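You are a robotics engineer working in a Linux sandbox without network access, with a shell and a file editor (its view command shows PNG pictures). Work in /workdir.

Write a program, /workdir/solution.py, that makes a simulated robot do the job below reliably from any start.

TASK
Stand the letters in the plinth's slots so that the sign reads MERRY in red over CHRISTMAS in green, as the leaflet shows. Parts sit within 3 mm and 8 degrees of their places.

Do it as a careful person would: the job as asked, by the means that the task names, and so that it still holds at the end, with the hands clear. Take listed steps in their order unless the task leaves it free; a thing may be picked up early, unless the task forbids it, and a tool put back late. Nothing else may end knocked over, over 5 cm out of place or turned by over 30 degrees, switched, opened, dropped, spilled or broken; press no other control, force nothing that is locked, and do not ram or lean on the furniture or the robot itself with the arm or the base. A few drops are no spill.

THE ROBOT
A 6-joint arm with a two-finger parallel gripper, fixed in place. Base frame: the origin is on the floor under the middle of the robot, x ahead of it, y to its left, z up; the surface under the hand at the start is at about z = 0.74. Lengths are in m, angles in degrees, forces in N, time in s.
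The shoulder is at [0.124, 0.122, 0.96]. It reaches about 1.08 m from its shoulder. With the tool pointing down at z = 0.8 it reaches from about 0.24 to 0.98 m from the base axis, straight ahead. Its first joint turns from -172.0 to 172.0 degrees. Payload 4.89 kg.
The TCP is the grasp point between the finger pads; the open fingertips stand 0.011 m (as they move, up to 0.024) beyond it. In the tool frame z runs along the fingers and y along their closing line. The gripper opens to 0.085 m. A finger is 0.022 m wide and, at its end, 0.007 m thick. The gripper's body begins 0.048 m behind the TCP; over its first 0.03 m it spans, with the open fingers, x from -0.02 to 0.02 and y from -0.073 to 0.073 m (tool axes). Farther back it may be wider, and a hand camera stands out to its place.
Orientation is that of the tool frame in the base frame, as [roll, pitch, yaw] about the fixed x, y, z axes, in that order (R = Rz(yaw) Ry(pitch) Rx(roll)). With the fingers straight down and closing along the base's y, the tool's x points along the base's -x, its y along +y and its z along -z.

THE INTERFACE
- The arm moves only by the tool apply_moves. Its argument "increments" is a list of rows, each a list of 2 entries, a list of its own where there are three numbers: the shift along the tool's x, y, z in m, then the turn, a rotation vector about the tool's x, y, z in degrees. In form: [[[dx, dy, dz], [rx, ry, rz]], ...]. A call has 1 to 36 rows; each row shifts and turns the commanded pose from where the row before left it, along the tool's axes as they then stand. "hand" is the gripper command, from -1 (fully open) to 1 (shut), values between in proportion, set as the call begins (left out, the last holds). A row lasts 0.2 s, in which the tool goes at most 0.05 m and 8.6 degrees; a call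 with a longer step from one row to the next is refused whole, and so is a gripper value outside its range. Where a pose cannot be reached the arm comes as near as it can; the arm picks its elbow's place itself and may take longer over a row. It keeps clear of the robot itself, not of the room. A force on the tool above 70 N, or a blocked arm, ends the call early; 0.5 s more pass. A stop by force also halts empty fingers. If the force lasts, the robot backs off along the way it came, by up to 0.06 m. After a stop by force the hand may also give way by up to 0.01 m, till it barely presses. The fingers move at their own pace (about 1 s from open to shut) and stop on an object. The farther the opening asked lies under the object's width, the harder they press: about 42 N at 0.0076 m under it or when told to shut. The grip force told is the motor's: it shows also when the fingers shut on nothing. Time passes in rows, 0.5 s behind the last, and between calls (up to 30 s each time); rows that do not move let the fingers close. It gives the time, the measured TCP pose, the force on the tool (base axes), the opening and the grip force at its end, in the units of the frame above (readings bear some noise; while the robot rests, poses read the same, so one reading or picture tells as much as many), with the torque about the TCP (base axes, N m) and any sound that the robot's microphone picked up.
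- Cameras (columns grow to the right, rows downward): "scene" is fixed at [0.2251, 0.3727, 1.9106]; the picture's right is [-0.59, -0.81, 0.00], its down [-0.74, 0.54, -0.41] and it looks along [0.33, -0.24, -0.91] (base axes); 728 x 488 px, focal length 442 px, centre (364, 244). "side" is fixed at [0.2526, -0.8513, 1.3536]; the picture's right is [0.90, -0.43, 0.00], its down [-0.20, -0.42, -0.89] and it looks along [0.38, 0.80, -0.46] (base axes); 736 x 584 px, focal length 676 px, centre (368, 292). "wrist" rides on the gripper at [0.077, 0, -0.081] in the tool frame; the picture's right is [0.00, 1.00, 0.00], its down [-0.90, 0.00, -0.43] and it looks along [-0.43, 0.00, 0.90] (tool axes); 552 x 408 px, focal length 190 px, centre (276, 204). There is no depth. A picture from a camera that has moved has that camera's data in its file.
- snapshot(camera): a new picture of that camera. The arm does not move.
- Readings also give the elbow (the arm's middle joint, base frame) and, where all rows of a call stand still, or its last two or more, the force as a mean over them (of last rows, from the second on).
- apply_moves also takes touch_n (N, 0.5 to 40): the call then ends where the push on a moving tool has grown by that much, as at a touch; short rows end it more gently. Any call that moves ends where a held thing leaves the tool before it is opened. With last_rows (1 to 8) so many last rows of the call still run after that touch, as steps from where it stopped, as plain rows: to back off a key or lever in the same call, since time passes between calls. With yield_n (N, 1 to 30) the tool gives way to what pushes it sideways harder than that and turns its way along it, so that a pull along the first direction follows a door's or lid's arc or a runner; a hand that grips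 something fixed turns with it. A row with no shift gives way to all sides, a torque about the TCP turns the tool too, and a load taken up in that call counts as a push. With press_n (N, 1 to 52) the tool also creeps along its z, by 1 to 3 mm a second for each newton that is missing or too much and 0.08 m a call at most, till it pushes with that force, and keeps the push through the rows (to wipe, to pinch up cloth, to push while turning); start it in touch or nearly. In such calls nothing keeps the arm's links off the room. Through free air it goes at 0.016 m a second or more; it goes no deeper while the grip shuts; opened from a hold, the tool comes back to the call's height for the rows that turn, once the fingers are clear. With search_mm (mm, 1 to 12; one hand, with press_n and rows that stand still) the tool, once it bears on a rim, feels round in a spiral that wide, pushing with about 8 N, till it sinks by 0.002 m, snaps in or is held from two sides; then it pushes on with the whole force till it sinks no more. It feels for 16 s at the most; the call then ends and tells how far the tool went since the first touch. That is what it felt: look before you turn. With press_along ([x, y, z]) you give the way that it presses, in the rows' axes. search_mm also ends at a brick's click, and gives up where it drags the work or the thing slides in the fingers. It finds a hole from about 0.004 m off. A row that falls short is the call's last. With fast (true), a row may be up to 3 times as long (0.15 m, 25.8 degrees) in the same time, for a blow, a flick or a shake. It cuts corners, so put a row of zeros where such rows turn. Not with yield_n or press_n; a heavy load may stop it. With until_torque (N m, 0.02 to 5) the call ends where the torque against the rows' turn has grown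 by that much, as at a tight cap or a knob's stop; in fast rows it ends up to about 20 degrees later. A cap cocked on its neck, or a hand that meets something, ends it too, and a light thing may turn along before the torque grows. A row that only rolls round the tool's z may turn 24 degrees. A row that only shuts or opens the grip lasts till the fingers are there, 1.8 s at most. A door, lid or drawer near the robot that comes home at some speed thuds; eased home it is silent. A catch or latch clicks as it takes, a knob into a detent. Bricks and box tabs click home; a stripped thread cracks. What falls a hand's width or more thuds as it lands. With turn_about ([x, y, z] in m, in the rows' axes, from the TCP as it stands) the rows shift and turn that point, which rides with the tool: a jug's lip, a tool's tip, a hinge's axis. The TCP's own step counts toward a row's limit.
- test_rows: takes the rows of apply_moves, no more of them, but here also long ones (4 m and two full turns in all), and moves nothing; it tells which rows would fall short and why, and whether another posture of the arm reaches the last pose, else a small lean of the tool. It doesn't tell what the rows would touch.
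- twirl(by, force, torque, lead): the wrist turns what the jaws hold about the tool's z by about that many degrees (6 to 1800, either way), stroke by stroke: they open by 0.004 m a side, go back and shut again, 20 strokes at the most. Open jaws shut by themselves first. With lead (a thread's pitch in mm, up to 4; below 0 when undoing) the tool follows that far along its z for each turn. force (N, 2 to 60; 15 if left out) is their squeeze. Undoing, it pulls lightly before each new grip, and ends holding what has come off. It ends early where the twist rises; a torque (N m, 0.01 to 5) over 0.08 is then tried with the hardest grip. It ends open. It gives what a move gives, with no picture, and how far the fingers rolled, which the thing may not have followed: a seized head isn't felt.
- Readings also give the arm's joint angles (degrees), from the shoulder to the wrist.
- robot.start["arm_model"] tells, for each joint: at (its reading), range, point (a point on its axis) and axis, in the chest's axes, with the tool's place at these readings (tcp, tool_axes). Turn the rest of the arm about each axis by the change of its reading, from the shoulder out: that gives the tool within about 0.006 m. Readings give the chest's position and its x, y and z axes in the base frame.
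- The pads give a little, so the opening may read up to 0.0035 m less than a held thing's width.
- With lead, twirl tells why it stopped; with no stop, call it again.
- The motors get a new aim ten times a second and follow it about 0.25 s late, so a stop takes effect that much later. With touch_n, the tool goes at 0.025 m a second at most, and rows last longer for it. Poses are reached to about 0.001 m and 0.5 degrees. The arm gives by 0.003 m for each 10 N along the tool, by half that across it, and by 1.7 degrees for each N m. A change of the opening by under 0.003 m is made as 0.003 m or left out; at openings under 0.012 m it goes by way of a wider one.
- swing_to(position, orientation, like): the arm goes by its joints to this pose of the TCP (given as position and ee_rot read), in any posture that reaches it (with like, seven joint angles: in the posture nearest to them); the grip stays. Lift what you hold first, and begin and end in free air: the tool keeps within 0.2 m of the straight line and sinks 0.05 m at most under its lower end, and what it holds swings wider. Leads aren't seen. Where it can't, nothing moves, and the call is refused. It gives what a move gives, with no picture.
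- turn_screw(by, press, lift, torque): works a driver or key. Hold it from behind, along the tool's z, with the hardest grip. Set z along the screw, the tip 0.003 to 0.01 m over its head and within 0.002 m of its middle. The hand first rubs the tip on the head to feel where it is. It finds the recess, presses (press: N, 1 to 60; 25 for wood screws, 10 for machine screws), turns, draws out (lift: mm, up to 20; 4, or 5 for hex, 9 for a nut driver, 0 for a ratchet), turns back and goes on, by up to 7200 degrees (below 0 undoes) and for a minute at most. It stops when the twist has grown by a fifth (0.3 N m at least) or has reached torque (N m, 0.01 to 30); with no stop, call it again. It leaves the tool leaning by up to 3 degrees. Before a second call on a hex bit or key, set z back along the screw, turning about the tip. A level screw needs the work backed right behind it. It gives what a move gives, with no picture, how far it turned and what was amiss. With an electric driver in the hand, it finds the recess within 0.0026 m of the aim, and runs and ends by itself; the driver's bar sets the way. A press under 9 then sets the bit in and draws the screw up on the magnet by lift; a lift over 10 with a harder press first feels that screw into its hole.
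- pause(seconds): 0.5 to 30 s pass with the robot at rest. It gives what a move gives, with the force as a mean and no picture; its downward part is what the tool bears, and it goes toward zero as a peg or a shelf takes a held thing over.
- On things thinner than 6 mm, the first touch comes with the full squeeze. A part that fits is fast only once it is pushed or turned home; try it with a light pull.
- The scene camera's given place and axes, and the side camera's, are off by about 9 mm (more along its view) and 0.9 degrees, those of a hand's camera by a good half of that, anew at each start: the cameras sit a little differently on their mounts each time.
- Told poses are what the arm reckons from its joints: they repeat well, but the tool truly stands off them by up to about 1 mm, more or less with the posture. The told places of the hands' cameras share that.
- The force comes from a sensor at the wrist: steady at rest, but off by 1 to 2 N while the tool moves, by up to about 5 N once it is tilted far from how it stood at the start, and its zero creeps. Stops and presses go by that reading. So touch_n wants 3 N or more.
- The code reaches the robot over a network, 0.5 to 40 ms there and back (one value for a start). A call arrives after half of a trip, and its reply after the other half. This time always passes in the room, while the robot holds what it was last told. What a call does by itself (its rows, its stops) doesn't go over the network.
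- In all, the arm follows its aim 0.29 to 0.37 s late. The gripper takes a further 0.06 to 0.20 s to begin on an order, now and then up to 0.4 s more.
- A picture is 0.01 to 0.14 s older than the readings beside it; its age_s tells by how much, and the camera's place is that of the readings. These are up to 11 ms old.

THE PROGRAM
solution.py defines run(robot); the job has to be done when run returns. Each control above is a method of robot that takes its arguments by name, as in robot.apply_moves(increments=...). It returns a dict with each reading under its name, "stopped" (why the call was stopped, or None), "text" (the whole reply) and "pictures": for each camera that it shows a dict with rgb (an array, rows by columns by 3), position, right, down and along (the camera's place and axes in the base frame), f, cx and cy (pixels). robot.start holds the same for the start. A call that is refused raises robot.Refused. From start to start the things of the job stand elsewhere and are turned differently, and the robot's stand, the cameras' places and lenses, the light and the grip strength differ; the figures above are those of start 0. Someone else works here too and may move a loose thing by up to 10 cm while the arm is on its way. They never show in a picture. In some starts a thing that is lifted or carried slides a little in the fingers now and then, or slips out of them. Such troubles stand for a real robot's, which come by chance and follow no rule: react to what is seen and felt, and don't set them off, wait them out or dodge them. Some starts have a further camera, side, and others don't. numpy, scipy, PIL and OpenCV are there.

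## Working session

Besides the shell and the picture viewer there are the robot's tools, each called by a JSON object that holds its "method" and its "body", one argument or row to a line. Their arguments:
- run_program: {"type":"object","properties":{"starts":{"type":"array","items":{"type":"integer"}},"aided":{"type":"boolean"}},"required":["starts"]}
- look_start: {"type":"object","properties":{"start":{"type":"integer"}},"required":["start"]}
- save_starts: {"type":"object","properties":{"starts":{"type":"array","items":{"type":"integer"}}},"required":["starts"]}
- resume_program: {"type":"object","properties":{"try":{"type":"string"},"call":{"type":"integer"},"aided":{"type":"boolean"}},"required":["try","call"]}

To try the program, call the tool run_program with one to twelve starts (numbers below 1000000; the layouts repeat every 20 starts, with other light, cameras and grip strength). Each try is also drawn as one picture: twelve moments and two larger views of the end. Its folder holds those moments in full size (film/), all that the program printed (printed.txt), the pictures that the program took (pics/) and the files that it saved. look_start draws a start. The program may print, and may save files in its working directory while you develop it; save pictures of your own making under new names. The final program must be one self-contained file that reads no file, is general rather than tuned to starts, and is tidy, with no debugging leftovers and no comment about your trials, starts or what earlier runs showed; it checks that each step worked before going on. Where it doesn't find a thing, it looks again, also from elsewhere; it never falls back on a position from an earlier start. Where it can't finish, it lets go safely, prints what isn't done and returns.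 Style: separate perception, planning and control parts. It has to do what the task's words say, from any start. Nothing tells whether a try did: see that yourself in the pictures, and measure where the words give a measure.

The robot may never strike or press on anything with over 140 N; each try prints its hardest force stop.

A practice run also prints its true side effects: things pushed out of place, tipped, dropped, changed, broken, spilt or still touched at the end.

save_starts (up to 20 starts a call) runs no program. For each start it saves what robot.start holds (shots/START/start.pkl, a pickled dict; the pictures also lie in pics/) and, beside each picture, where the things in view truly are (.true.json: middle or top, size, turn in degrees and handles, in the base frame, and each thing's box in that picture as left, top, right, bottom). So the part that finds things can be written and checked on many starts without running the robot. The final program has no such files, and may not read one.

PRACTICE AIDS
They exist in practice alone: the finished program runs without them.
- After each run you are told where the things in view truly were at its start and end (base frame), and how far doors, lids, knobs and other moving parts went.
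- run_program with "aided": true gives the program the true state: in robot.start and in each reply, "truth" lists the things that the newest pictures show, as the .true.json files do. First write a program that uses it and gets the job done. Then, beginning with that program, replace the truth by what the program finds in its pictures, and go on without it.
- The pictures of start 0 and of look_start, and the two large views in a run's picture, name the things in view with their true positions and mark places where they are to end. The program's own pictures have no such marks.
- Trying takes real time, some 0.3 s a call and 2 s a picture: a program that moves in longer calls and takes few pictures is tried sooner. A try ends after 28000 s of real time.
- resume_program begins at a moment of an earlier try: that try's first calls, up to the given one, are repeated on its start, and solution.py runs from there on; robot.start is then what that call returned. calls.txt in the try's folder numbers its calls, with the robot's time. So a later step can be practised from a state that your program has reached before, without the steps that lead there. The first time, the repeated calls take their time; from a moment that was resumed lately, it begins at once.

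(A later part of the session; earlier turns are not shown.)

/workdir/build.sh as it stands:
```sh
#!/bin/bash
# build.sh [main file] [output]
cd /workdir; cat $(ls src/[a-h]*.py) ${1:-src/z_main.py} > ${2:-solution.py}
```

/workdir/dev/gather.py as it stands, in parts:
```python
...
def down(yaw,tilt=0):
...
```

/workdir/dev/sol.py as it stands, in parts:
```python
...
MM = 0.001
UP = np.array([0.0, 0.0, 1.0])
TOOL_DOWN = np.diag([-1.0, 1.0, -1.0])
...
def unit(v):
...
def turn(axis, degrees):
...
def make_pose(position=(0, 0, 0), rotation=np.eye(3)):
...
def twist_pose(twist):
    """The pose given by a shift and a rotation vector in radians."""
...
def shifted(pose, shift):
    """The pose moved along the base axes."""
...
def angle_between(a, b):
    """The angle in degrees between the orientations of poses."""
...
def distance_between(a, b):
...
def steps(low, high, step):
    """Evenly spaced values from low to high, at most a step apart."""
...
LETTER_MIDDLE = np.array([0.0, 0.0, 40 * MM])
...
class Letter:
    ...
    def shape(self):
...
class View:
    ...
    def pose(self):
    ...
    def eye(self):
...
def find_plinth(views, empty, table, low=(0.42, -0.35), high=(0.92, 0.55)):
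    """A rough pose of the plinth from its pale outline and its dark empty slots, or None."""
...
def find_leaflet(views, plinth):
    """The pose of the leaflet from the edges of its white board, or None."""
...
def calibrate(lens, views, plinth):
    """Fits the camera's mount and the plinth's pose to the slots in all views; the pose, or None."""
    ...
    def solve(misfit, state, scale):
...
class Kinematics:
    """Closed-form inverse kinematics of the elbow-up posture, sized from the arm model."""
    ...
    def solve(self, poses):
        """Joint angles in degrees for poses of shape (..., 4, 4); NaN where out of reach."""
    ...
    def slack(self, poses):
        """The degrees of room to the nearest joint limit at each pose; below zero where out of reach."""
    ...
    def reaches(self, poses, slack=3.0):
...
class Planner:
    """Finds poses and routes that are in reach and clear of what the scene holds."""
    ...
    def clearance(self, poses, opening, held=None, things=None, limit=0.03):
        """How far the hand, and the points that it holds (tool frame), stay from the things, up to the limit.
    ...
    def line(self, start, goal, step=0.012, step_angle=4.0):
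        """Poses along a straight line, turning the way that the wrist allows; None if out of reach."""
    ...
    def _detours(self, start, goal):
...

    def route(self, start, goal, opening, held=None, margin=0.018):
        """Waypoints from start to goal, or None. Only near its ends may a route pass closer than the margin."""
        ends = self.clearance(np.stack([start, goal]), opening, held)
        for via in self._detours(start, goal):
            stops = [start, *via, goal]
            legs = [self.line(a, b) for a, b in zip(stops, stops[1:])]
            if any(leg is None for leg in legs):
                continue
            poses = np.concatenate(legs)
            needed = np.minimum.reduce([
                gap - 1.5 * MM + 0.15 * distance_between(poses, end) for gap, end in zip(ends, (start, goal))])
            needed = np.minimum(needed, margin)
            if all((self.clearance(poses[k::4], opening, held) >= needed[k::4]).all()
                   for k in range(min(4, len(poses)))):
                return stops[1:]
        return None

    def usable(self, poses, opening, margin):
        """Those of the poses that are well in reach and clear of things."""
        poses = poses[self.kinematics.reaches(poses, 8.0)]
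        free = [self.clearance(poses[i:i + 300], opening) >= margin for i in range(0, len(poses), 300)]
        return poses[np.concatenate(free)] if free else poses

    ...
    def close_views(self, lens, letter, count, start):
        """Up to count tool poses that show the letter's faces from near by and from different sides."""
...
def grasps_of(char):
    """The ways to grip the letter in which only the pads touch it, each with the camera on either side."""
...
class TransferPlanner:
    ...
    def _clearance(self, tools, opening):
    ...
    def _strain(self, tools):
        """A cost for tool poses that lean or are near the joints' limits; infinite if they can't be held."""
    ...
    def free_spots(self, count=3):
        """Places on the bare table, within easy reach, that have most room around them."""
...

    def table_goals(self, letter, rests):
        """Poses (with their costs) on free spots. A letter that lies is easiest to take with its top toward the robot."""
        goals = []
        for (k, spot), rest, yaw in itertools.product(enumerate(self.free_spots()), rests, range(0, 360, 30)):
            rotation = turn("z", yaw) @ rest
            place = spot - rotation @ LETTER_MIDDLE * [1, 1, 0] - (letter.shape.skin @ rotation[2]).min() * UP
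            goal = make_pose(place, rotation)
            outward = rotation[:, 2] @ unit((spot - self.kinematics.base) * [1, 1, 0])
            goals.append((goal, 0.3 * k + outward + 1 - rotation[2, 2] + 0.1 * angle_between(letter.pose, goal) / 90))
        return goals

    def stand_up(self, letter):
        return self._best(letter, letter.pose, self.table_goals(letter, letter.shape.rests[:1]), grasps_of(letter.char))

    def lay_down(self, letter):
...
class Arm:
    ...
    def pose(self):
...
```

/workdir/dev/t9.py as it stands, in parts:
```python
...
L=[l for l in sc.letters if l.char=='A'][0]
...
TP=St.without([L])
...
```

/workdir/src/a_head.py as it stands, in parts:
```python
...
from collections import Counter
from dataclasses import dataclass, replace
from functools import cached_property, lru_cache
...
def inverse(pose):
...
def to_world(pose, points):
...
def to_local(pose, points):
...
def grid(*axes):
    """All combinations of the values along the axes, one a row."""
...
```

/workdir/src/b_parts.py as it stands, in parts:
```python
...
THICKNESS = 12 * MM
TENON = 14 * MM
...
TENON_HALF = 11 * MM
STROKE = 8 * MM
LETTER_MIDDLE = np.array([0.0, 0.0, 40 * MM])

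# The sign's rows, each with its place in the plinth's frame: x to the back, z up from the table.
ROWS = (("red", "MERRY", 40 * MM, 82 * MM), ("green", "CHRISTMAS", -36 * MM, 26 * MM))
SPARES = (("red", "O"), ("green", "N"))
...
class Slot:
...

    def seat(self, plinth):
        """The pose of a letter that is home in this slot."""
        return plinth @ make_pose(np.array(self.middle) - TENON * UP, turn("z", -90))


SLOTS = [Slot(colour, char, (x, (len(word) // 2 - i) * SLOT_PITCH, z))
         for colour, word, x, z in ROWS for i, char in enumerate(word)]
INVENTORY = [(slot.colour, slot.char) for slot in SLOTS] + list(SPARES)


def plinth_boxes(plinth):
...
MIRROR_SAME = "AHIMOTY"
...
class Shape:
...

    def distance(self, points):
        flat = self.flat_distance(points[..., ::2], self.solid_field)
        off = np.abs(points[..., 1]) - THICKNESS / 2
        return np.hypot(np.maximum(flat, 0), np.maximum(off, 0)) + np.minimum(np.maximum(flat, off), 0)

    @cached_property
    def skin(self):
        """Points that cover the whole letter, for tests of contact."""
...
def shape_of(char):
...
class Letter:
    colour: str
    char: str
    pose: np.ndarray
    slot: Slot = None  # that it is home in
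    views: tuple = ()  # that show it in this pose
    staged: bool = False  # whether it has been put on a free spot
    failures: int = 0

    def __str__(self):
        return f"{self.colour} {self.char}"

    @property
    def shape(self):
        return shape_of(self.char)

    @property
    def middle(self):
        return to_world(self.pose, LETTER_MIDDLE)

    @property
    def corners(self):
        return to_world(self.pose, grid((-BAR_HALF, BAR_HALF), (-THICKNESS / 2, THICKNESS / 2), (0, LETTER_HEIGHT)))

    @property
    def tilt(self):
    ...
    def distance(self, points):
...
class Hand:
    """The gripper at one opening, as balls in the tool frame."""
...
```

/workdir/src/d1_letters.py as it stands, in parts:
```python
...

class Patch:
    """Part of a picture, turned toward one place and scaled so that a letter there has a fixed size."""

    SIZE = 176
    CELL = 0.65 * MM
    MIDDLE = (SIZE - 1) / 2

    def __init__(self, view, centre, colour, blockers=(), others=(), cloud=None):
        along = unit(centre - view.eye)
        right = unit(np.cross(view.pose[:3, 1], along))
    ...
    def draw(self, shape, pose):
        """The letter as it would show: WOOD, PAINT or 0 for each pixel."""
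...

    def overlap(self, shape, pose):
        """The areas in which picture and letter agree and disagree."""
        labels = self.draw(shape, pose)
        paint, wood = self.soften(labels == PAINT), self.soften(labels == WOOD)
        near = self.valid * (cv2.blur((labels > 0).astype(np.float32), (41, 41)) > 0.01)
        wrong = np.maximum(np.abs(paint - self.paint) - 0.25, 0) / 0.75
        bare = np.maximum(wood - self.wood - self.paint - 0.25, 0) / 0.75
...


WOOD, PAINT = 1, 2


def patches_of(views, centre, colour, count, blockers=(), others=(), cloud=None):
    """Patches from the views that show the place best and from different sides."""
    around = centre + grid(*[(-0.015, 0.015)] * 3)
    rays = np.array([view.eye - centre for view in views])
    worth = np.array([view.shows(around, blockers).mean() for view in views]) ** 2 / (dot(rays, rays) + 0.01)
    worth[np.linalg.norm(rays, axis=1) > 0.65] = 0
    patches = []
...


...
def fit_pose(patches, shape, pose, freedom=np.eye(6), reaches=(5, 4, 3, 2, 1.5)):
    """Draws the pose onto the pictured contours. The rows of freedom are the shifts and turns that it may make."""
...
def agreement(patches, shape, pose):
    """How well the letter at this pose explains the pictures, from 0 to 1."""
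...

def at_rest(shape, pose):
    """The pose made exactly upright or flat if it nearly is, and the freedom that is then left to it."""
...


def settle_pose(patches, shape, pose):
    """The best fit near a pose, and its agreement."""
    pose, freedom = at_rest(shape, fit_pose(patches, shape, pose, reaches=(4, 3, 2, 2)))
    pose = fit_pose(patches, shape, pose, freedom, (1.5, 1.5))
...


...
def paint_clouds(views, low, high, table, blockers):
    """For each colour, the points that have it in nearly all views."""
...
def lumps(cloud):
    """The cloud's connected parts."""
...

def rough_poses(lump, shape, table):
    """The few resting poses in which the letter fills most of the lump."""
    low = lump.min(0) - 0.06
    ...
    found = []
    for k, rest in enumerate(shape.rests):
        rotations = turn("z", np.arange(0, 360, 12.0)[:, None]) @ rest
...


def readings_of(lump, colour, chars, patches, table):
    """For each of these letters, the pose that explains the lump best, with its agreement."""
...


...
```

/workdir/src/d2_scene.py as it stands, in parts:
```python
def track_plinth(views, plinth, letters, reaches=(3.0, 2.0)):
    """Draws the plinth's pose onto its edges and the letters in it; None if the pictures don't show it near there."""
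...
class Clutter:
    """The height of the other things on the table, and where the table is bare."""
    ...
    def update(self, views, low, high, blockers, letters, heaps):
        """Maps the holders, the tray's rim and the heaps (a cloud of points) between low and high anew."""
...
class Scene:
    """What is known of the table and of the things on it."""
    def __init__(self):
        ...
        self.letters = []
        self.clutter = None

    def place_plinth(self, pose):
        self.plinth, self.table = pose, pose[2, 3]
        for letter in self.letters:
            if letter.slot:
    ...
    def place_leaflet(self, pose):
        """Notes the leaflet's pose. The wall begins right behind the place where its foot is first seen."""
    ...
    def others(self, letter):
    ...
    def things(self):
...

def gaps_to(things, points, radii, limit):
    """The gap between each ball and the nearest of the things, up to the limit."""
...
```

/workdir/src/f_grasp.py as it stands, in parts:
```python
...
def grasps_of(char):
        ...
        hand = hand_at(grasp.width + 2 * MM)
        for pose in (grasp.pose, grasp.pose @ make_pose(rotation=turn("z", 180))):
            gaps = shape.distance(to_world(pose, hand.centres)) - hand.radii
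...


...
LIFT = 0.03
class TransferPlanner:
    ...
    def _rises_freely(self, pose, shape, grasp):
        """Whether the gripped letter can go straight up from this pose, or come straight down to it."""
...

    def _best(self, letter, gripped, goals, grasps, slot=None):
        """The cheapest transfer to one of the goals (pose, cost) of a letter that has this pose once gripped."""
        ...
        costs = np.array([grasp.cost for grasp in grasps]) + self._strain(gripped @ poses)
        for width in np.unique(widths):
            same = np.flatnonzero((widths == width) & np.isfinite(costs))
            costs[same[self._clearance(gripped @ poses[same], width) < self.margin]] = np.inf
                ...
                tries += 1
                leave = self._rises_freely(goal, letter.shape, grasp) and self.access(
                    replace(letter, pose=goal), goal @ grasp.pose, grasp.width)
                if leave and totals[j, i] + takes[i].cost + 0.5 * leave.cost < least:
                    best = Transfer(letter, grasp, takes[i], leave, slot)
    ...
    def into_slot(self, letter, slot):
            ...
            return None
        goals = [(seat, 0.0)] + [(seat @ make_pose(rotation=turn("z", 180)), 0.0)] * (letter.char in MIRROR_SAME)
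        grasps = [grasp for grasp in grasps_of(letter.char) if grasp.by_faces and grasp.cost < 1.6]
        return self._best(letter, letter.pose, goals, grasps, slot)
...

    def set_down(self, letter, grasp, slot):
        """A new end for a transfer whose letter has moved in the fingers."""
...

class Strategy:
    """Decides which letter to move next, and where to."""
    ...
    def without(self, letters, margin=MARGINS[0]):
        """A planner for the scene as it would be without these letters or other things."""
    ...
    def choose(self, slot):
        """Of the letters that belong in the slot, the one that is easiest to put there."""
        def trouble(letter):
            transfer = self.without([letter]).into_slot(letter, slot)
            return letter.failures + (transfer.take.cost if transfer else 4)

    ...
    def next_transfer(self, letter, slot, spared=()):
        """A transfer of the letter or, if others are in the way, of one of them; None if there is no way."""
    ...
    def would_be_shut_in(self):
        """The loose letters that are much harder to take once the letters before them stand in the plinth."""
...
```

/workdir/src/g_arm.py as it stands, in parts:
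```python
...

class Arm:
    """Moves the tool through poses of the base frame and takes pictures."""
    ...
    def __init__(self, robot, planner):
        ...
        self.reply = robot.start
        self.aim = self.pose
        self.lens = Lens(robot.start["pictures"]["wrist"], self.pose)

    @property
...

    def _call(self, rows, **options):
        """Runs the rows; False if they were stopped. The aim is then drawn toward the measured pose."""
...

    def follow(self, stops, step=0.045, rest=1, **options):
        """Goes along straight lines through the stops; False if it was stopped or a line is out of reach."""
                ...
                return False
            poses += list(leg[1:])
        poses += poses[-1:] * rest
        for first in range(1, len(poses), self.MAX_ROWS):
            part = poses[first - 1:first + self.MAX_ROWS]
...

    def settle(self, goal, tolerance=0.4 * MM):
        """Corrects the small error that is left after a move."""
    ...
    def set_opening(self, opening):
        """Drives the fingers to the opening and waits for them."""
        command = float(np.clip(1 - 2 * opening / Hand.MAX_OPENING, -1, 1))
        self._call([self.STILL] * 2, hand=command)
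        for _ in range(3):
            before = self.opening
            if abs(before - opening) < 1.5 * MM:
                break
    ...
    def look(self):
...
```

```bash
cd /workdir/dev; export OMP_NUM_THREADS=1 OPENBLAS_NUM_THREADS=1
cat >> t9.py <<'E'
for g in grasps_of('A'):
    t=L.pose@g.pose; a=np.degrees(np.arccos(-g.pose[2,2]))
    if abs(g.width-0.04)<1e-4 and g.cost>1.4 and round(a)==45 and np.isfinite(TP._strain(t[None]))[0]:
        print(TP._clearance(t,0.04),kin.solve(t))
        for back in (unit(UP - t[:3, 2]), -t[:3, 2], UP):
            way = shifted(t, steps(0, 0.132, 0.012)[:, None] * back)
            print((P.clearance(way,0.058,things=[L])*1000).round(),kin.slack(way).round(),(TP._clearance(way,0.058)*1000).round())
E
python3 t9.py | tail -8
```

```text
0.03 [ -2.1153  58.1439 159.0531 257.4609  67.9191 -23.9331]
[ 9. 11. 19. 29. 30. 30. 30. 30. 30. 30. 30. 30.] [ 5.  3.  2.  0. -1. -3. -4. -5. -6. -7. -8. -8.] [30. 30. 30. 30. 30. 30. 30. 30. 30. 30. 30. 30.]
[ 9. 11. 17. 25. 30. 30. 30. 30. 30. 30. 30. 30.] [  5.   3.   1.  -1.  -4.  -6.  -8. -13. -90. -90. -90. -13.] [30. 30. 30. 30. 30. 30. 30. 30. 30. 30. 30. 30.]
[ 9. 11. 19. 30. 30. 30. 30. 30. 30. 30. 30. 30.] [5. 4. 3. 2. 2. 1. 1. 1. 1. 1. 1. 2.] [30. 30. 30. 30. 30. 30. 30. 30. 30. 30. 30. 30.]
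0.03 [ -2.1153  58.1439 159.0531 257.4609  67.9191 156.0669]
[ 9. 11. 19. 29. 30. 30. 30. 30. 30. 30. 30. 30.] [ 5.  3.  2.  0. -1. -3. -4. -5. -6. -7. -8. -8.] [30. 30. 30. 30. 30. 30. 30. 30. 30. 30. 30. 30.]
[ 9. 11. 17. 25. 30. 30. 30. 30. 30. 30. 30. 30.] [  5.   3.   1.  -1.  -4.  -6.  -8. -13. -90. -90. -90. -13.] [30. 30. 30. 30. 30. 30. 30. 30. 30. 30. 30. 30.]
[ 9. 11. 19. 30. 30. 30. 30. 30. 30. 30. 30. 30.] [5. 4. 3. 2. 2. 1. 1. 1. 1. 1. 1. 2.] [30. 30. 30. 30. 30. 30. 30. 30. 30. 30. 30. 30.]
```

```bash
cd /workdir; python3 - <<'E'
import re
p='src/f_grasp.py'; s=open(p).read()
old=s[s.index('    def table_goals(self'):s.index('    def stand_up(self')]
new='''    def table_goals(self, letter, rests):
        """Poses on free spots, with costs that favour those in which the hand can next lean toward the letter's top."""
        goals = []
        for (k, spot), rest, yaw in itertools.product(enumerate(self.free_spots()), rests, range(0, 360, 30)):
            rotation = turn("z", yaw) @ rest
            place = spot - rotation @ LETTER_MIDDLE * [1, 1, 0] - (letter.shape.skin @ rotation[2]).min() * UP
            goal = make_pose(place, rotation)
            leaning = twist_pose(np.r_[spot + 0.04 * UP, np.cross(UP, rotation[:, 2]) * np.pi / 4])
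            slack = self.kinematics.slack(leaning @ make_pose(rotation=turn("z", [[0], [180]]) @ TOOL_DOWN)).max()
            cost = 0.3 * k + 4 * max(1 - slack / 25, 0) + 1 - rotation[2, 2]
            goals.append((goal, cost + 0.1 * angle_between(letter.pose, goal) / 90))
        return goals

'''
s=s.replace(old,new); open(p,'w').write(s)
p='src/e_plan.py'; s=open(p).read()
old=s[s.index('    def route(self'):s.index('    def usable(self')]
new='''    def route(self, start, goal, opening, held=None):
        """Waypoints from start to goal, or None. Only near its ends may a route pass closer than its margin."""
        ends = self.clearance(np.stack([start, goal]), opening, held)
        for margin, widening in ((0.018, 0.15), (0.012, 0.03)):
            for via in self._detours(start, goal):
                stops = [start, *via, goal]
                legs = [self.line(a, b) for a, b in zip(stops, stops[1:])]
                if any(leg is None for leg in legs):
                    continue
                poses = np.concatenate(legs)
                needed = [gap - 2 * MM + widening * distance_between(poses, end) for gap, end in zip(ends, (start, goal))]
                needed = np.minimum(np.minimum(*needed), margin)
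                if all((self.clearance(poses[k::4], opening, held) >= needed[k::4]).all()
                       for k in range(min(4, len(poses)))):
                    return stops[1:]
        return None

'''
s=s.replace(old,new); open(p,'w').write(s)
E
./build.sh /dev/null dev/sol.py; cd dev; export OMP_NUM_THREADS=1 OPENBLAS_NUM_THREADS=1; python3 t8.py 15 12 13 > o1.txt & python3 t8.py 18 19 0 > o2.txt; wait; cat o1.txt o2.txt
```

```text
15 True 12s green I: slot F lean 0/0 c0.3,0.0,1.8
12 True 12s green I: table t90 E73 lean 0/0 c2.0,1.5,0.0 | green I: table t0 E8 lean 45/45 c1.4,0.0,0.0 | green I: slot F lean 0/0 c0.3,0.0,1.8
13 True 12s red E: table t96 F lean 5/6 c0.7,1.7,0.0 | green I: slot F lean 0/0 c0.3,0.0,1.8 | green S: table t0 F lean 17/15 c1.4,1.1,0.0
18 True 13s green H: table t0 E32 lean 30/30 c1.0,0.8,0.0 | green I: slot F lean 0/0 c0.3,0.0,1.8 | green A: table t90 E73 lean 0/0 c2.0,0.0,0.0 | green A: table t0 E40 lean 45/45 c1.5,0.0,0.0
19 True 11s red E: table t0 F lean 35/60 c2.2,0.9,0.2 | green I: slot F lean 0/0 c0.3,0.0,1.8 | green T: table t0 E40 lean 15/15 c1.5,0.0,0.0 | green A: table t107 F lean 1/2 c0.1,0.0,0.0 | green S: table t0 F lean 0/0 c0.0,0.0,0.0
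0 True 12s green I: table t0 E8 lean 45/45 c1.4,0.0,0.0 | green I: slot F lean 0/0 c0.3,0.0,1.8 | green M: table t0 E38 lean 22/60 c1.0,0.0,0.0
```

```bash
cd /workdir; python3 - <<'E'
def sub(p,old,new,cnt=1):
    s=open(p).read(); assert old in s,(p,old); open(p,'w').write(s.replace(old,new,cnt))
def between(p,a,b,new):
    s=open(p).read(); i=s.index(a); j=s.index(b,i) if b else len(s); open(p,'w').write(s[:i]+new+s[j:])

# ---- parts
p='src/b_parts.py'
sub(p,'''    staged: bool = False  # whether it has been put on a free spot
    failures: int = 0
''','''    staged: bool = False  # whether it has been put on a free spot
''')
sub(p,'''    def seat(self, plinth):
        """The pose of a letter that is home in this slot."""
        return plinth @ make_pose(np.array(self.middle) - TENON * UP, turn("z", -90))
''','''    def __str__(self):
        return f"{self.colour} {self.char}"

    def seat(self, plinth):
        """The pose of a letter that is home in this slot."""
        return plinth @ make_pose(np.array(self.middle) - TENON * UP, turn("z", -90))

    def seats(self, plinth):
        """The poses in which the letter reads rightly in this slot."""
        return [self.seat(plinth)] + [self.seat(plinth) @ ABOUT_FACE] * (self.char in MIRROR_SAME)
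''')
sub(p,'''LETTER_MIDDLE = np.array([0.0, 0.0, 40 * MM])
''','''LETTER_MIDDLE = np.array([0.0, 0.0, 40 * MM])
ABOUT_FACE = make_pose(rotation=turn("z", 180))
''')
sub(p,'''INVENTORY = [(slot.colour, slot.char) for slot in SLOTS] + list(SPARES)
''','''INVENTORY = [(slot.colour, slot.char) for slot in SLOTS] + list(SPARES)
ALPHABETS = {colour: sorted({char for paint, char in INVENTORY if paint == colour}) for colour, *_ in ROWS}
''')
sub(p,'''    def distance(self, points):
        return self.shape.distance(to_local(self.pose, points))
''','''    def distance(self, points):
        return self.shape.distance(to_local(self.pose, points))

    def is_near(self, pose, shift, angle):
        return (np.linalg.norm(to_world(pose, LETTER_MIDDLE) - self.middle) < shift
                and angle_between(pose, self.pose) < angle)
''')

# ---- letters
p='src/d1_letters.py'
sub(p,'''class Patch:
''','''WOOD, PAINT = 1, 2
LEAST_AGREEMENT = 0.6
LEANING = [turn("y", roll) @ turn("z", spin) for roll in (30, 60, 90, 120, 150)
           for spin in np.arange(0, 360, 30 / np.sin(np.radians(roll)))]


class Patch:
''')
sub(p,'''

WOOD, PAINT = 1, 2


def patches_of''','''

def patches_of''')
sub(p,'''    def overlap(self, shape, pose):''','''    def shown_share(self, shape, pose):
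        """The share of the letter's paint that nothing would hide."""
        paint = self.draw(shape, pose) == PAINT
        return (self.valid * paint).sum() / (paint.sum() + 1)

    def overlap(self, shape, pose):''')
sub(p,'''def rough_poses(lump, shape, table):
    """The few resting poses in which the letter fills most of the lump."""''','''def rough_poses(lump, shape, table, leaning):
    """Resting poses, and leaning ones if asked, by how much of the letter lies in the lump."""''')
sub(p,"enumerate(shape.rests):","enumerate(shape.rests + LEANING * leaning):")
between(p,'def readings_of(',None,'''def readings_of(lump, chars, patches, table, leaning):
    """For each of these letters, the pose that explains the lump best, with its agreement."""
    readings = {}
    for char in chars:
        shape = shape_of(char)
        rough = [pose for _, pose in rough_poses(lump, shape, table, leaning)[:40 if leaning else 10]]
        rough.sort(key=lambda pose: -agreement(patches[:4], shape, pose))
        fits = [fit_pose(patches[:4], shape, pose, reaches=(5, 4, 3)) for pose in rough[:8 if leaning else 3]]
        readings[char] = max(((agreement(patches, shape, pose), pose) for pose in fits), key=score_of)
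    best = max(score for score, _ in readings.values())
    for char, (score, pose) in readings.items():
        if score > best - 0.15:
            readings[char] = settle_pose(patches, shape_of(char), pose)
    return readings


def find_letters(views, clouds, wanted, known, table, blockers, leaning):
    """Finds as many as it can of the wanted letters (colour, char) in the clouds, apart from the known ones."""
    least = LEAST_AGREEMENT if leaning else 0.75
    found = []
    for colour, cloud in clouds.items():
        chars = [char for paint, char in wanted if paint == colour]
        for letter in known:
            cloud = cloud[letter.distance(cloud) > 5 * MM]
        queue = [lump for lump in lumps(cloud) if len(lump) < HEAP_SIZE]
        all_readings = []
        while queue and chars:
            lump = queue.pop()
            apart = cloud[((cloud < lump.min(0) - 4 * MM) | (cloud > lump.max(0) + 4 * MM)).any(1)]
            patches = patches_of(views, lump.mean(0), colour, 8, blockers, known, apart[::1 + len(apart) // 20000])
            if len(patches) < 2:
                continue
            readings = readings_of(lump, set(chars) if leaning else ALPHABETS[colour], patches, table, leaning)
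            char = max(readings, key=lambda c: readings[c][0])
            if readings[char][0] > least:
                all_readings.append(readings)
                queue += lumps(lump[Letter(colour, char, readings[char][1]).distance(lump) > 7 * MM])
        if all_readings:
            scores = np.array([[readings[char][0] for char in chars] for readings in all_readings])
            best = np.array([max(readings.values(), key=score_of)[0] for readings in all_readings])
            fair = (scores > least) & (scores > best[:, None] - 0.1)
            found += [Letter(colour, chars[j], all_readings[i][chars[j]][1])
                      for i, j in zip(*linear_sum_assignment(-scores * fair)) if fair[i, j]]
    return found


def fit_in_hand(patch, shape, tool, held):
    """The agreement and the pose (tool frame) of a letter that may have slid between the pads from the held pose."""
    x, y, z = tool[:3, :3].T
    freedom = np.array([[*x, 0, 0, 0], [*z, 0, 0, 0], [0, 0, 0, *y]])

    def fitted(pose, reaches):
        pose = fit_pose([patch], shape, pose, freedom, reaches)
        return agreement([patch], shape, pose), pose

    best = fitted(tool @ held, (2, 1.5, 1, 1))
    if best[0] < 0.8:
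        slides = grid(steps(-0.012, 0.012, 0.004), steps(-0.004, 0.02, 0.004), steps(-40, 40, 8))
        poses = [tool @ make_pose((dx, 0, dz), turn("y", angle)) @ held for dx, dz, angle in slides]
        poses.sort(key=lambda pose: -agreement([patch], shape, pose))
        other = max((fitted(pose, (3, 2, 1.5, 1, 1)) for pose in poses[:6]), key=score_of)
        best = other if other[0] > best[0] + 0.04 else best
    return best[0], inverse(tool) @ best[1]
''')
sub(p,'''LEAST_AGREEMENT = 0.6
''','''LEAST_AGREEMENT = 0.6
HEAP_SIZE = 4000  # points; a larger lump of paint is not a letter
''')
sub(p,'''def at_rest(shape, pose):''','''def score_of(reading):
    return reading[0]


def at_rest(pose):''')
sub(p,"at_rest(shape, fit_pose(","at_rest(fit_pose(")

# ---- scene
p='src/d2_scene.py'
sub(p,'''        self.clutter = None

''','''        self.clutter = None
        self.heaps = np.zeros((0, 3))  # points of large things that are as red as the letters
        self.failed_grasps = []  # poses of the tool

''')
sub(p,'''def gaps_to(''','''class Observer:
    """Brings the scene up to date with what pictures show."""

    def __init__(self, scene):
        self.scene = scene

    def _patches(self, letter, views, least_share=0.35):
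        scene = self.scene
        patches = patches_of(views, letter.middle, letter.colour, 6, scene.blockers, scene.others(letter),
                             scene.heaps if letter.colour == "red" else None)
        return [patch for patch in patches if patch.shown_share(letter.shape, letter.pose) > least_share]

    def _rename(self, letter, char):
        """Gives the letter another name, and its old name to a loose letter that had the new one."""
        namesakes = [other for other in self.scene.letters
                     if (other.colour, other.char) == (letter.colour, char) and other.slot is None]
        if (letter.colour, char) in self.scene.missing:
            letter.char = char
        elif namesakes:
            other = min(namesakes, key=lambda item: len(item.views))
            other.char, other.views, letter.char = letter.char, (), char
        return letter.char == char

    def confirm(self, letter, views):
        """Fits the letter anew, checking its name and its facing. False if it is gone, None if the views can't tell."""
        patches = self._patches(letter, views)
        if len(patches) < 2:
            return None
        score, pose = settle_pose(patches, letter.shape, letter.pose)
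        rivals = [(agreement(patches, shape_of(char), pose @ facing), char, pose @ facing)
                  for char in ALPHABETS[letter.colour] for facing in (np.eye(4), ABOUT_FACE)]
        best, char, turned = max(rivals, key=score_of)
        if best > max(score + 0.02, 0.75) and (char == letter.char or self._rename(letter, char)):
            score, pose = settle_pose(patches, letter.shape, turned)
        if score < LEAST_AGREEMENT:
            return False
        letter.pose = pose
        self._note_seat(letter)
        return True

    def recheck(self, letter, view):
        """Whether one more view shows the letter where it was; if so, its pose is refined."""
        patches = self._patches(letter, [view], 0.25)
        if not patches:
            return True
        pose = fit_pose(patches, letter.shape, letter.pose, np.eye(6)[[0, 1, 5]], (4, 3, 2))
        if agreement(patches, letter.shape, pose) < 0.5 or not letter.is_near(pose, 3 * MM, 8):
            return False
        if letter.views:
            patches += self._patches(letter, letter.views)
            letter.pose = fit_pose(patches, letter.shape, *at_rest(letter.pose), (1.5, 1.5))
        return True

    def in_hand(self, letter, held, view):
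        """The agreement and the pose (tool frame) of a gripped letter; None if the view hardly shows it."""
        patches = self._patches(replace(letter, pose=view.tool @ held), [view], 0.15)
        return fit_in_hand(patches[0], letter.shape, view.tool, held) if patches else None

    def follow_plinth(self, views):
        """Whether the views show the plinth near its known place; if so, its pose is refined."""
        pose = track_plinth(views, self.scene.plinth, self.scene.letters, (6.0, 3.0, 2.0))
        if pose is not None:
            self.scene.place_plinth(pose)
        return pose is not None

    def refind_plinth(self, views):
        scene = self.scene
        pose = find_plinth(views, scene.empty_slots, scene.table, scene.plinth[:2, 3] - 0.16, scene.plinth[:2, 3] + 0.16)
        if pose is not None:
            scene.place_plinth(pose)
        return pose is not None and self.follow_plinth(views)

    def _note_seat(self, letter):
        letter.slot = None
        for slot in self.scene.empty_slots:
            if str(slot) == str(letter) and any(letter.is_near(seat, 2.5 * MM, 6) for seat in slot.seats(self.scene.plinth)):
                letter.slot, letter.pose = slot, slot.seat(self.scene.plinth)

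    def review(self, views, low, high):
        """Checks the known letters between low and high, finds missing ones there, and maps the other things."""
        scene = self.scene
        for letter in list(scene.letters):
            if (letter.middle[:2] > low).all() and (letter.middle[:2] < high).all():
                letter.views = ()
                if self.confirm(letter, views) is False:
                    scene.letters.remove(letter)
        clouds = paint_clouds(views, low - 0.04, high + 0.04, scene.table, scene.blockers)
        elsewhere = ((scene.heaps[:, :2] < low - 0.04) | (scene.heaps[:, :2] > high + 0.04)).any(1)
        heaps = [lump[::3] for lump in lumps(clouds["red"]) if len(lump) >= HEAP_SIZE]
        scene.heaps = np.vstack([scene.heaps[elsewhere], *heaps])
        for leaning in (False, True):
            for letter in find_letters(views, clouds, scene.missing, scene.letters, scene.table, scene.blockers, leaning):
                self._note_seat(letter)
                scene.letters.append(letter)
        scene.clutter = scene.clutter or Clutter(low, high, scene.table)
        scene.clutter.update(views, low, high, scene.blockers, scene.letters, scene.heaps)


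def gaps_to(''')

# ---- grasps
p='src/f_grasp.py'
sub(p,'''        for width in np.unique(widths):
''','''        for failed in self.scene.failed_grasps:
            tools = gripped @ poses
            costs += 3 * np.exp(-(distance_between(tools, failed) / 0.015) ** 2 - (angle_between(tools, failed) / 25) ** 2)
        for width in np.unique(widths):
''')
sub(p,'''                leave = self._rises_freely(goal, letter.shape, grasp) and self.access(
                    replace(letter, pose=goal), goal @ grasp.pose, grasp.width)
                if leave and''','''                leave = self.leave(letter, grasp, goal)
                if leave and''')
sub(p,'''    def _best(self''','''    def leave(self, letter, grasp, goal):
        """The way out of the grasp once the letter has been lowered to the goal, or None."""
        if not self._rises_freely(goal, letter.shape, grasp):
            return None
        return self.access(replace(letter, pose=goal), goal @ grasp.pose, grasp.width)

    def _best(self''')
sub(p,'''        goals = [(seat, 0.0)] + [(seat @ make_pose(rotation=turn("z", 180)), 0.0)] * (letter.char in MIRROR_SAME)
''','''        goals = [(pose, 0.0) for pose in slot.seats(self.scene.plinth)]
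''')
between(p,'    def set_down(self','class Strategy:','''    def set_down(self, letter, grasp):
        """A pose on a free spot in which the held letter can be left, or None."""
        goals = self.table_goals(letter, letter.shape.rests)
        costs = self._strain(np.reshape([goal for goal, _ in goals], (-1, 4, 4)) @ grasp.pose) + [cost for _, cost in goals]
        order = np.argsort(costs)[:np.isfinite(costs).sum()]
        return next((goals[k][0] for k in order if self.leave(letter, grasp, goals[k][0])), None)


''')
sub(p,"return letter.failures + (transfer.take.cost if transfer else 4)","return transfer.take.cost if transfer else 4")
sub(p,"for pose in (grasp.pose, grasp.pose @ make_pose(rotation=turn(\"z\", 180))):","for pose in (grasp.pose, grasp.pose @ ABOUT_FACE):")

# ---- arm
p='src/g_arm.py'
sub(p,'''class Arm:''','''class Mishap(Exception):
    """A step has failed. Things may have moved around the given place."""

    def __init__(self, what, place=None):
        super().__init__(what)
        self.place = place


class Arm:''')
sub(p,'''    def _call(self''','''    @property
    def load(self):
        """The force on the tool and the torque about the TCP."""
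        return np.array([self.reply["ft_force"], self.reply["moment"]])

    def _call(self''')
sub(p,'''    def follow(self, stops, step=0.045, rest=1, **options):''','''    def follow(self, stops, step=0.04, **options):''')
sub(p,'''            poses += list(leg[1:])
        poses += poses[-1:] * rest
''','''            poses += [*leg[1:], stop]
''')
sub(p,'''    def settle(self''','''    def go(self, goal, held=None):
        """Takes a clear route to the goal, with the points (tool frame) of what the hand holds."""
        route = self.planner.route(self.aim, goal, self.opening, held)
        if route is None:
            raise Mishap("no clear way was found")
        if not self.follow(route) or distance_between(self.pose, goal) > 6 * MM:
            raise Mishap("the arm was stopped on its way", self.pose[:3, 3])

    def rise(self, height):
        """Goes straight up, as far as that is in reach and leads no nearer to anything."""
        way = shifted(self.aim, steps(0, height, 0.01)[:, None] * UP)
        gaps = self.planner.clearance(way, self.opening)
        free = self.planner.kinematics.reaches(way) & (gaps > min(gaps[0] - MM, 5 * MM))
        self.follow([way[max(np.append(free, False).argmin() - 1, 0)]], step=0.015)

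    def settle(self''')
sub(p,'''        command = float(np.clip(1 - 2 * opening / Hand.MAX_OPENING, -1, 1))
''','''        command = float(np.clip(1 - 2 * opening / Hand.MAX_OPENING, -1, 1))
        if command == self.command:
            return
        self.command = command
''')
sub(p,'''        self.aim = self.pose
''','''        self.aim = self.pose
        self.command = None
''')
E
cat > src/h1_lookout.py <<'E'


class Lookout:
    """Moves the camera to where it shows what has to be known."""

    POSTS = ((0.6, 0.1), (0.55, 0.3), (0.55, -0.1), (0.48, 0.1))

    def __init__(self, arm, observer):
        self.arm, self.observer = arm, observer
        self.planner, self.scene = arm.planner, observer.scene

    def post(self, x, y):
        """A high pose from which the camera overlooks the table."""
        return make_pose((x, y, self.scene.table + 0.3), TOOL_DOWN @ turn("y", -12))

    def _visit(self, poses):
        self.arm.set_opening(0.0)
        views = []
        for pose in poses:
            with suppress(Mishap):
                self.arm.go(pose)
                views.append(self.arm.look())
        return views

    def _views_of(self, targets, count, known=()):
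        return self._visit(self.planner.survey(self.arm.lens, targets, count, self.arm.pose, [view.tool for view in known]))

    def _sign_targets(self):
        return to_world(self.scene.plinth, np.array([slot.middle for slot in SLOTS]))

    def get_bearings(self):
        """Finds the plinth and the leaflet and calibrates the camera; gives the views that it took."""
        scene = self.scene
        for post in self.POSTS:
            views = self._visit([self.post(*post)])
            scene.plinth = find_plinth(views, SLOTS, scene.table) if views else None
            if scene.plinth is not None:
                behind = to_world(scene.plinth, grid([0.12, 0.18], [-0.24, -0.2, 0.2, 0.24], [0.03]))
                views += self._views_of(np.vstack([self._sign_targets(), behind]), 10, views)
                plinth = calibrate(self.arm.lens, views, scene.plinth)
                leaflet = None if plinth is None else find_leaflet(views, plinth)
                if leaflet is not None:
                    scene.place_plinth(plinth)
                    scene.place_leaflet(leaflet)
                    return views
        raise Mishap("the plinth and its leaflet were not found")

    def _area(self, low, high):
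        return grid(steps(low[0], high[0], 0.05), steps(low[1], high[1], 0.05), [self.scene.table + 0.035])

    def survey(self, known=()):
        """Looks over the whole table. Known views, of an empty plinth, go into a finer calibration."""
        scene = self.scene
        x, y = scene.plinth[:2, 3]
        low, high = np.array([x - 0.42, y - 0.65]), np.array([scene.wall, y + 0.72])
        views = [*known, *self._views_of(self._area(low + [0.05, 0.13], high - [0.04, 0.12]), 32 - len(known) * 2 // 3, known)]
        plinth = calibrate(self.arm.lens, views, scene.plinth) if known else None
        if plinth is not None:
            scene.place_plinth(plinth)
        elif not self.observer.follow_plinth(views):
            self.locate_plinth()
        leaflet = find_leaflet(views, scene.plinth)
        if leaflet is not None:
            scene.place_leaflet(leaflet)
        self.observer.review(views, low, high)

    def search(self, place, radius=0.16):
        """Looks anew at all that is around a place."""
        low, high = place[:2] - radius, place[:2] + radius
        views = self._views_of(self._area(low, high), 10)
        if gaps_to(plinth_boxes(self.scene.plinth), place, 0.0, 1.0) < radius and not self.observer.follow_plinth(views):
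            self.locate_plinth()
        self.observer.review(views, low, high)

    def locate_plinth(self):
        """Looks for the plinth from above, near its last place and then all around that."""
        views = []
        for post in self.POSTS:
            views += self._visit([self.post(*post)])
            if self.observer.follow_plinth(views) or self.observer.refind_plinth(views):
                return
        raise Mishap("the plinth was not found again")

    def inspect(self, letter):
        """Checks a letter's name and pose from near by."""
        views = self._visit(self.planner.close_views(self.arm.lens, letter, 2, self.arm.pose))
        shown = self.observer.confirm(letter, views)
        if shown is None:
            views += self._views_of(letter.middle[None], 3, views)
            shown = self.observer.confirm(letter, views)
        if shown is False:
            self.scene.letters.remove(letter)
            raise Mishap(f"the {letter} is not where it was", letter.middle)
        letter.views = tuple(views)

    def check_sign(self):
        """Checks that each letter is home in its slot; one that isn't counts as loose again."""
        self.locate_plinth()
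        views = self._views_of(self._sign_targets() + 0.03 * UP, 10)
        self.observer.follow_plinth(views)
        for letter in [letter for letter in self.scene.letters if letter.slot]:
            if not self.observer.confirm(letter, views):
                with suppress(Mishap):
                    self.inspect(letter)
E
cat > src/h2_handler.py <<'E'


class Handler:
    """Takes, carries and leaves letters, and checks each step."""

    GIVE = 0.3 * MM  # by which the arm yields to each newton

    def __init__(self, arm, observer, strategy):
        self.arm, self.observer, self.strategy, self.scene = arm, observer, strategy, observer.scene
        self.letter = None  # that the hand holds
        self.grasp = None
        self.seen = None  # the pose in the hand at which pictures last showed that letter

    def carry_out(self, transfer):
        self._take(transfer)
        if transfer.slot is None:
            self._put_down(transfer.goal)
        else:
            self._insert(transfer.slot, inverse(self.scene.plinth) @ transfer.goal)

    def let_go(self):
        """Puts down what the hand still holds: on a free spot or, failing that, right below."""
        for _ in range(2):
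            if self.letter:
                with suppress(Mishap):
                    self._put_down(self.strategy.without([]).set_down(self.letter, self.grasp))
        if self.letter:
            self.arm.follow([shifted(self.arm.aim, -0.3 * UP)], step=0.01, touch_n=4)
            self.arm.set_opening(self.grasp.width + 0.015)
            self.arm.rise(0.1)
            self.letter = None

    @property
    def _load(self):
        """Points of the held letter, in the tool frame."""
        return to_world(inverse(self.grasp.pose), self.letter.shape.skin)

    def _grips(self, width):
        return -4 * MM < self.arm.opening - width < 3 * MM

    def _check_hold(self):
        if self.arm.opening < self.grasp.width - 4 * MM:
            letter, self.letter, place = self.letter, None, self.arm.pose[:3, 3]
            self.arm.rise(0.08)
            raise Mishap(f"the {letter} slipped out of the fingers", place)

    def _carry(self, goal):
        try:
            self.arm.go(goal, self._load)
        finally:
            self._check_hold()

    def _take(self, transfer):
        arm, letter, access, planned = self.arm, transfer.letter, transfer.take, transfer.letter.pose
        arm.set_opening(access.opening)
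        arm.go(access.outside)
        if not self.observer.recheck(letter, arm.look()):
            self.scene.letters.remove(letter)
            raise Mishap(f"the {letter} has moved", letter.middle)
        outside, tool = (letter.pose @ inverse(planned) @ pose for pose in (access.outside, access.tool))
        arm.follow([outside, tool], step=0.01, touch_n=5)
        if distance_between(arm.pose, tool) < 2.5 * MM:
            if not arm.reply["stopped"]:
                arm.settle(tool)
            arm.set_opening(0.0)
        if arm.command < 1 or not self._grips(transfer.grasp.width):
            self.scene.failed_grasps.append(tool)
            arm.set_opening(access.opening)
            arm.follow([outside], step=0.01)
            raise Mishap(f"the fingers did not get hold of the {letter}", letter.middle)
        self.scene.letters.remove(letter)
        self.letter, self.grasp, self.seen = letter, transfer.grasp, None
        self._watch_slide(arm.look())
        arm.follow([shifted(arm.aim, LIFT * UP)], step=0.01, touch_n=20)
        self._check_hold()

    def _watch_slide(self, view):
        """Corrects the grasp by how far the letter has moved in the picture since the last look."""
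        held = inverse(self.grasp.pose)
        score, seen = self.observer.in_hand(self.letter, held if self.seen is None else self.seen, view) or (0.0, None)
        if score > LEAST_AGREEMENT:
            before = held if self.seen is None else self.seen
            moved = np.linalg.norm(to_world(seen, self.letter.shape.skin) - to_world(before, self.letter.shape.skin), axis=1).max()
            if moved > (4 * MM if self.seen is None else 1.2 * MM):
                self.grasp, self.seen = replace(self.grasp, pose=inverse(seen @ inverse(before) @ held)), seen
            elif self.seen is None:
                self.seen = seen

    def _way_out(self, goal):
        for margin in (*Strategy.MARGINS, -3 * MM):
            leave = self.strategy.without([], margin).leave(self.letter, self.grasp, goal)
            if leave:
                return leave
        raise Mishap(f"there is no room to leave the {self.letter}")

    def _lower(self, tool, beyond):
        """Lowers the letter till it touches. Gives the height left above the tool pose, and the force and torque met."""
        before = self.arm.load
        self.arm.follow([shifted(tool, -beyond * UP)], step=0.002, touch_n=5)
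        self._check_hold()
        return self.arm.pose[2, 3] - tool[2, 3], self.arm.load - before

    def _release(self, goal, leave, push):
        """Eases the push, opens the fingers and backs away. The letter is then part of the scene again."""
        arm, letter = self.arm, self.letter
        arm.follow([shifted(arm.aim, max(push - 1, 0) * self.GIVE * UP)])
        off = arm.pose[:3, 3] - leave.tool[:3, 3]
        arm.set_opening(leave.opening)
        self.letter, letter.pose, letter.views = None, shifted(goal, off * [1, 1, 0]), ()
        self.scene.letters.append(letter)
        arm.follow([shifted(leave.outside, off)], step=0.012)
        return letter

    def _put_down(self, goal):
        if goal is None:
            raise Mishap("no free spot was found")
        self._carry(shifted(goal @ self.grasp.pose, LIFT * UP))
        self._watch_slide(self.arm.look())
        leave = self._way_out(goal)
        self.arm.settle(shifted(leave.tool, LIFT * UP), MM)
        _, (force, _) = self._lower(leave.tool, 0.012)
        self._release(goal, leave, force[2]).staged = True

    def _hover(self, slot, seat):
        """Brings the letter over its seat (plinth frame), looking at the plinth and at the letter on the way down."""
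        arm, scene = self.arm, self.scene
        for height in (0.085, LIFT):
            tool = shifted(scene.plinth @ seat @ self.grasp.pose, height * UP)
            if height == LIFT or len(arm.planner.usable(tool[None], self.grasp.width, 5 * MM)):
                self._carry(tool)
                view = arm.look()
                if not self.observer.follow_plinth([view]) and not self.observer.refind_plinth([view]):
                    raise Mishap("the plinth is not where it was", scene.plinth[:3, 3])
                self._watch_slide(view)

    def _insert(self, slot, seat):
        """Lowers the letter into its slot; where its tenon lands on the rim, it steps away from that side."""
        arm = self.arm
        self._hover(slot, seat)
        goal = self.scene.plinth @ seat
        leave = self._way_out(goal)
        shift, height = np.zeros(3), LIFT
        for _ in range(6):
            tool = shifted(leave.tool, shift)
            arm.settle(shifted(tool, height * UP))
            left, (force, torque) = self._lower(tool, 0.012)
            if left < 8 * MM:
                letter = self._release(goal, leave, force[2])
                if abs(left) < 2.5 * MM:
                    letter.slot, letter.pose = slot, slot.seat(self.scene.plinth)
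                return
            height = left + 5 * MM
            contact = to_local(shifted(goal, shift), arm.pose[:3, 3] + np.cross(UP, torque) / max(force[2], 1.0))
            arm.follow([shifted(arm.aim, 5 * MM * UP)])
            shift -= 2.5 * MM * goal[:3, :2] @ unit(contact[:2] / [TENON_HALF, THICKNESS / 2])
        arm.follow([shifted(arm.aim, (LIFT - height) * UP)], step=0.01)
        raise Mishap(f"the {self.letter} did not go into its slot", goal[:3, 3])
E
cat > src/z_main.py <<'E'


# ======================================================================================
# The job
# ======================================================================================


class Job:
    ROUNDS = 3
    STEPS = 9

    def __init__(self, robot):
        self.scene = Scene()
        planner, observer = Planner(Kinematics(robot.start), self.scene), Observer(self.scene)
        self.arm = Arm(robot, planner)
        self.strategy = Strategy(planner)
        self.lookout = Lookout(self.arm, observer)
        self.handler = Handler(self.arm, observer, self.strategy)

    def build_sign(self):
        self.lookout.survey(self.lookout.get_bearings())
        for letter in self.strategy.would_be_shut_in():
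            self._advance(letter, None)
        for _ in range(self.ROUNDS):
            for slot in SLOTS:
                self._fill(slot)
            self.lookout.check_sign()
            if not self.scene.empty_slots:
                return

    def _fill(self, slot):
        surveyed = False
        for _ in range(self.STEPS):
            if slot not in self.scene.empty_slots:
                return
            letter = self.strategy.choose(slot)
            if letter is not None:
                self._advance(letter, slot)
            elif surveyed:
                return
            else:
                self.lookout.survey()
                surveyed = True

    def _advance(self, letter, slot):
        """Makes one transfer that brings the letter nearer to its slot, and looks again if it fails."""
        try:
            name = str(letter)
            if letter in self.scene.letters and not letter.views:
                self.lookout.inspect(letter)
            if letter not in self.scene.letters or letter.slot or str(letter) != name:
                return
            transfer = self.strategy.next_transfer(letter, slot)
            if transfer is None:
                raise Mishap(f"no way was found to take the {letter}", letter.middle)
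            if transfer.letter is letter or transfer.letter.views:
                self.handler.carry_out(transfer)
            else:
                self.lookout.inspect(transfer.letter)
        except Mishap as mishap:
            print(f"Trying again: {mishap}.")
            self.handler.let_go()
            if mishap.place is not None:
                self.lookout.search(mishap.place)

    def withdraw(self):
        """Leaves the hand empty and clear of everything."""
        self.handler.let_go()
        self.arm.rise(0.1)
        with suppress(Mishap):
            self.arm.go(self.lookout.post(self.scene.front_lane - 0.05, 0.1))


def run(robot):
    job = Job(robot)
    try:
        job.build_sign()
    except (Mishap, robot.Refused) as error:
        print(f"Stopped: {error}.")
    job.withdraw()
    if job.scene.empty_slots:
        print("Not in place:", ", ".join(str(slot) for slot in job.scene.empty_slots))
    else:
        print("The sign reads MERRY CHRISTMAS.")
E
sed -i 's/^from dataclasses import/from contextlib import suppress\nfrom dataclasses import/' src/a_head.py
tail -3 src/d1_letters.py; head -5 src/d2_scene.py; cat runs/004_start14/calls.txt | head -30
```

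```text
        other = max((fitted(pose, (3, 2, 1.5, 1, 1)) for pose in poses[:6]), key=score_of)
        best = other if other[0] > best[0] + 0.04 else best
    return best[0], inverse(tool) @ best[1]


def track_plinth(views, plinth, letters, reaches=(3.0, 2.0)):
    """Draws the plinth's pose onto its edges and the letters in it; None if the pictures don't show it near there."""
    seated = [letter for letter in letters if letter.slot]
1 2.1 s apply_moves
2 2.2 s snapshot
3 3.9 s apply_moves
4 3.9 s snapshot
5 7.0 s apply_moves
6 7.0 s snapshot
7 12.2 s apply_moves
8 12.2 s snapshot
9 15.5 s apply_moves
10 15.5 s snapshot
11 18.0 s apply_moves
12 18.0 s snapshot
13 23.3 s apply_moves
14 23.4 s snapshot
15 28.7 s apply_moves
16 30.8 s apply_moves
17 32.5 s apply_moves
18 32.5 s snapshot
19 35.5 s apply_moves
20 37.4 s apply_moves
21 38.7 s apply_moves
22 38.8 s snapshot
23 40.7 s apply_moves
24 44.4 s apply_moves
25 45.9 s apply_moves
26 45.9 s snapshot
27 47.3 s apply_moves
28 49.0 s apply_moves
29 50.3 s apply_moves
30 50.3 s snapshot
```

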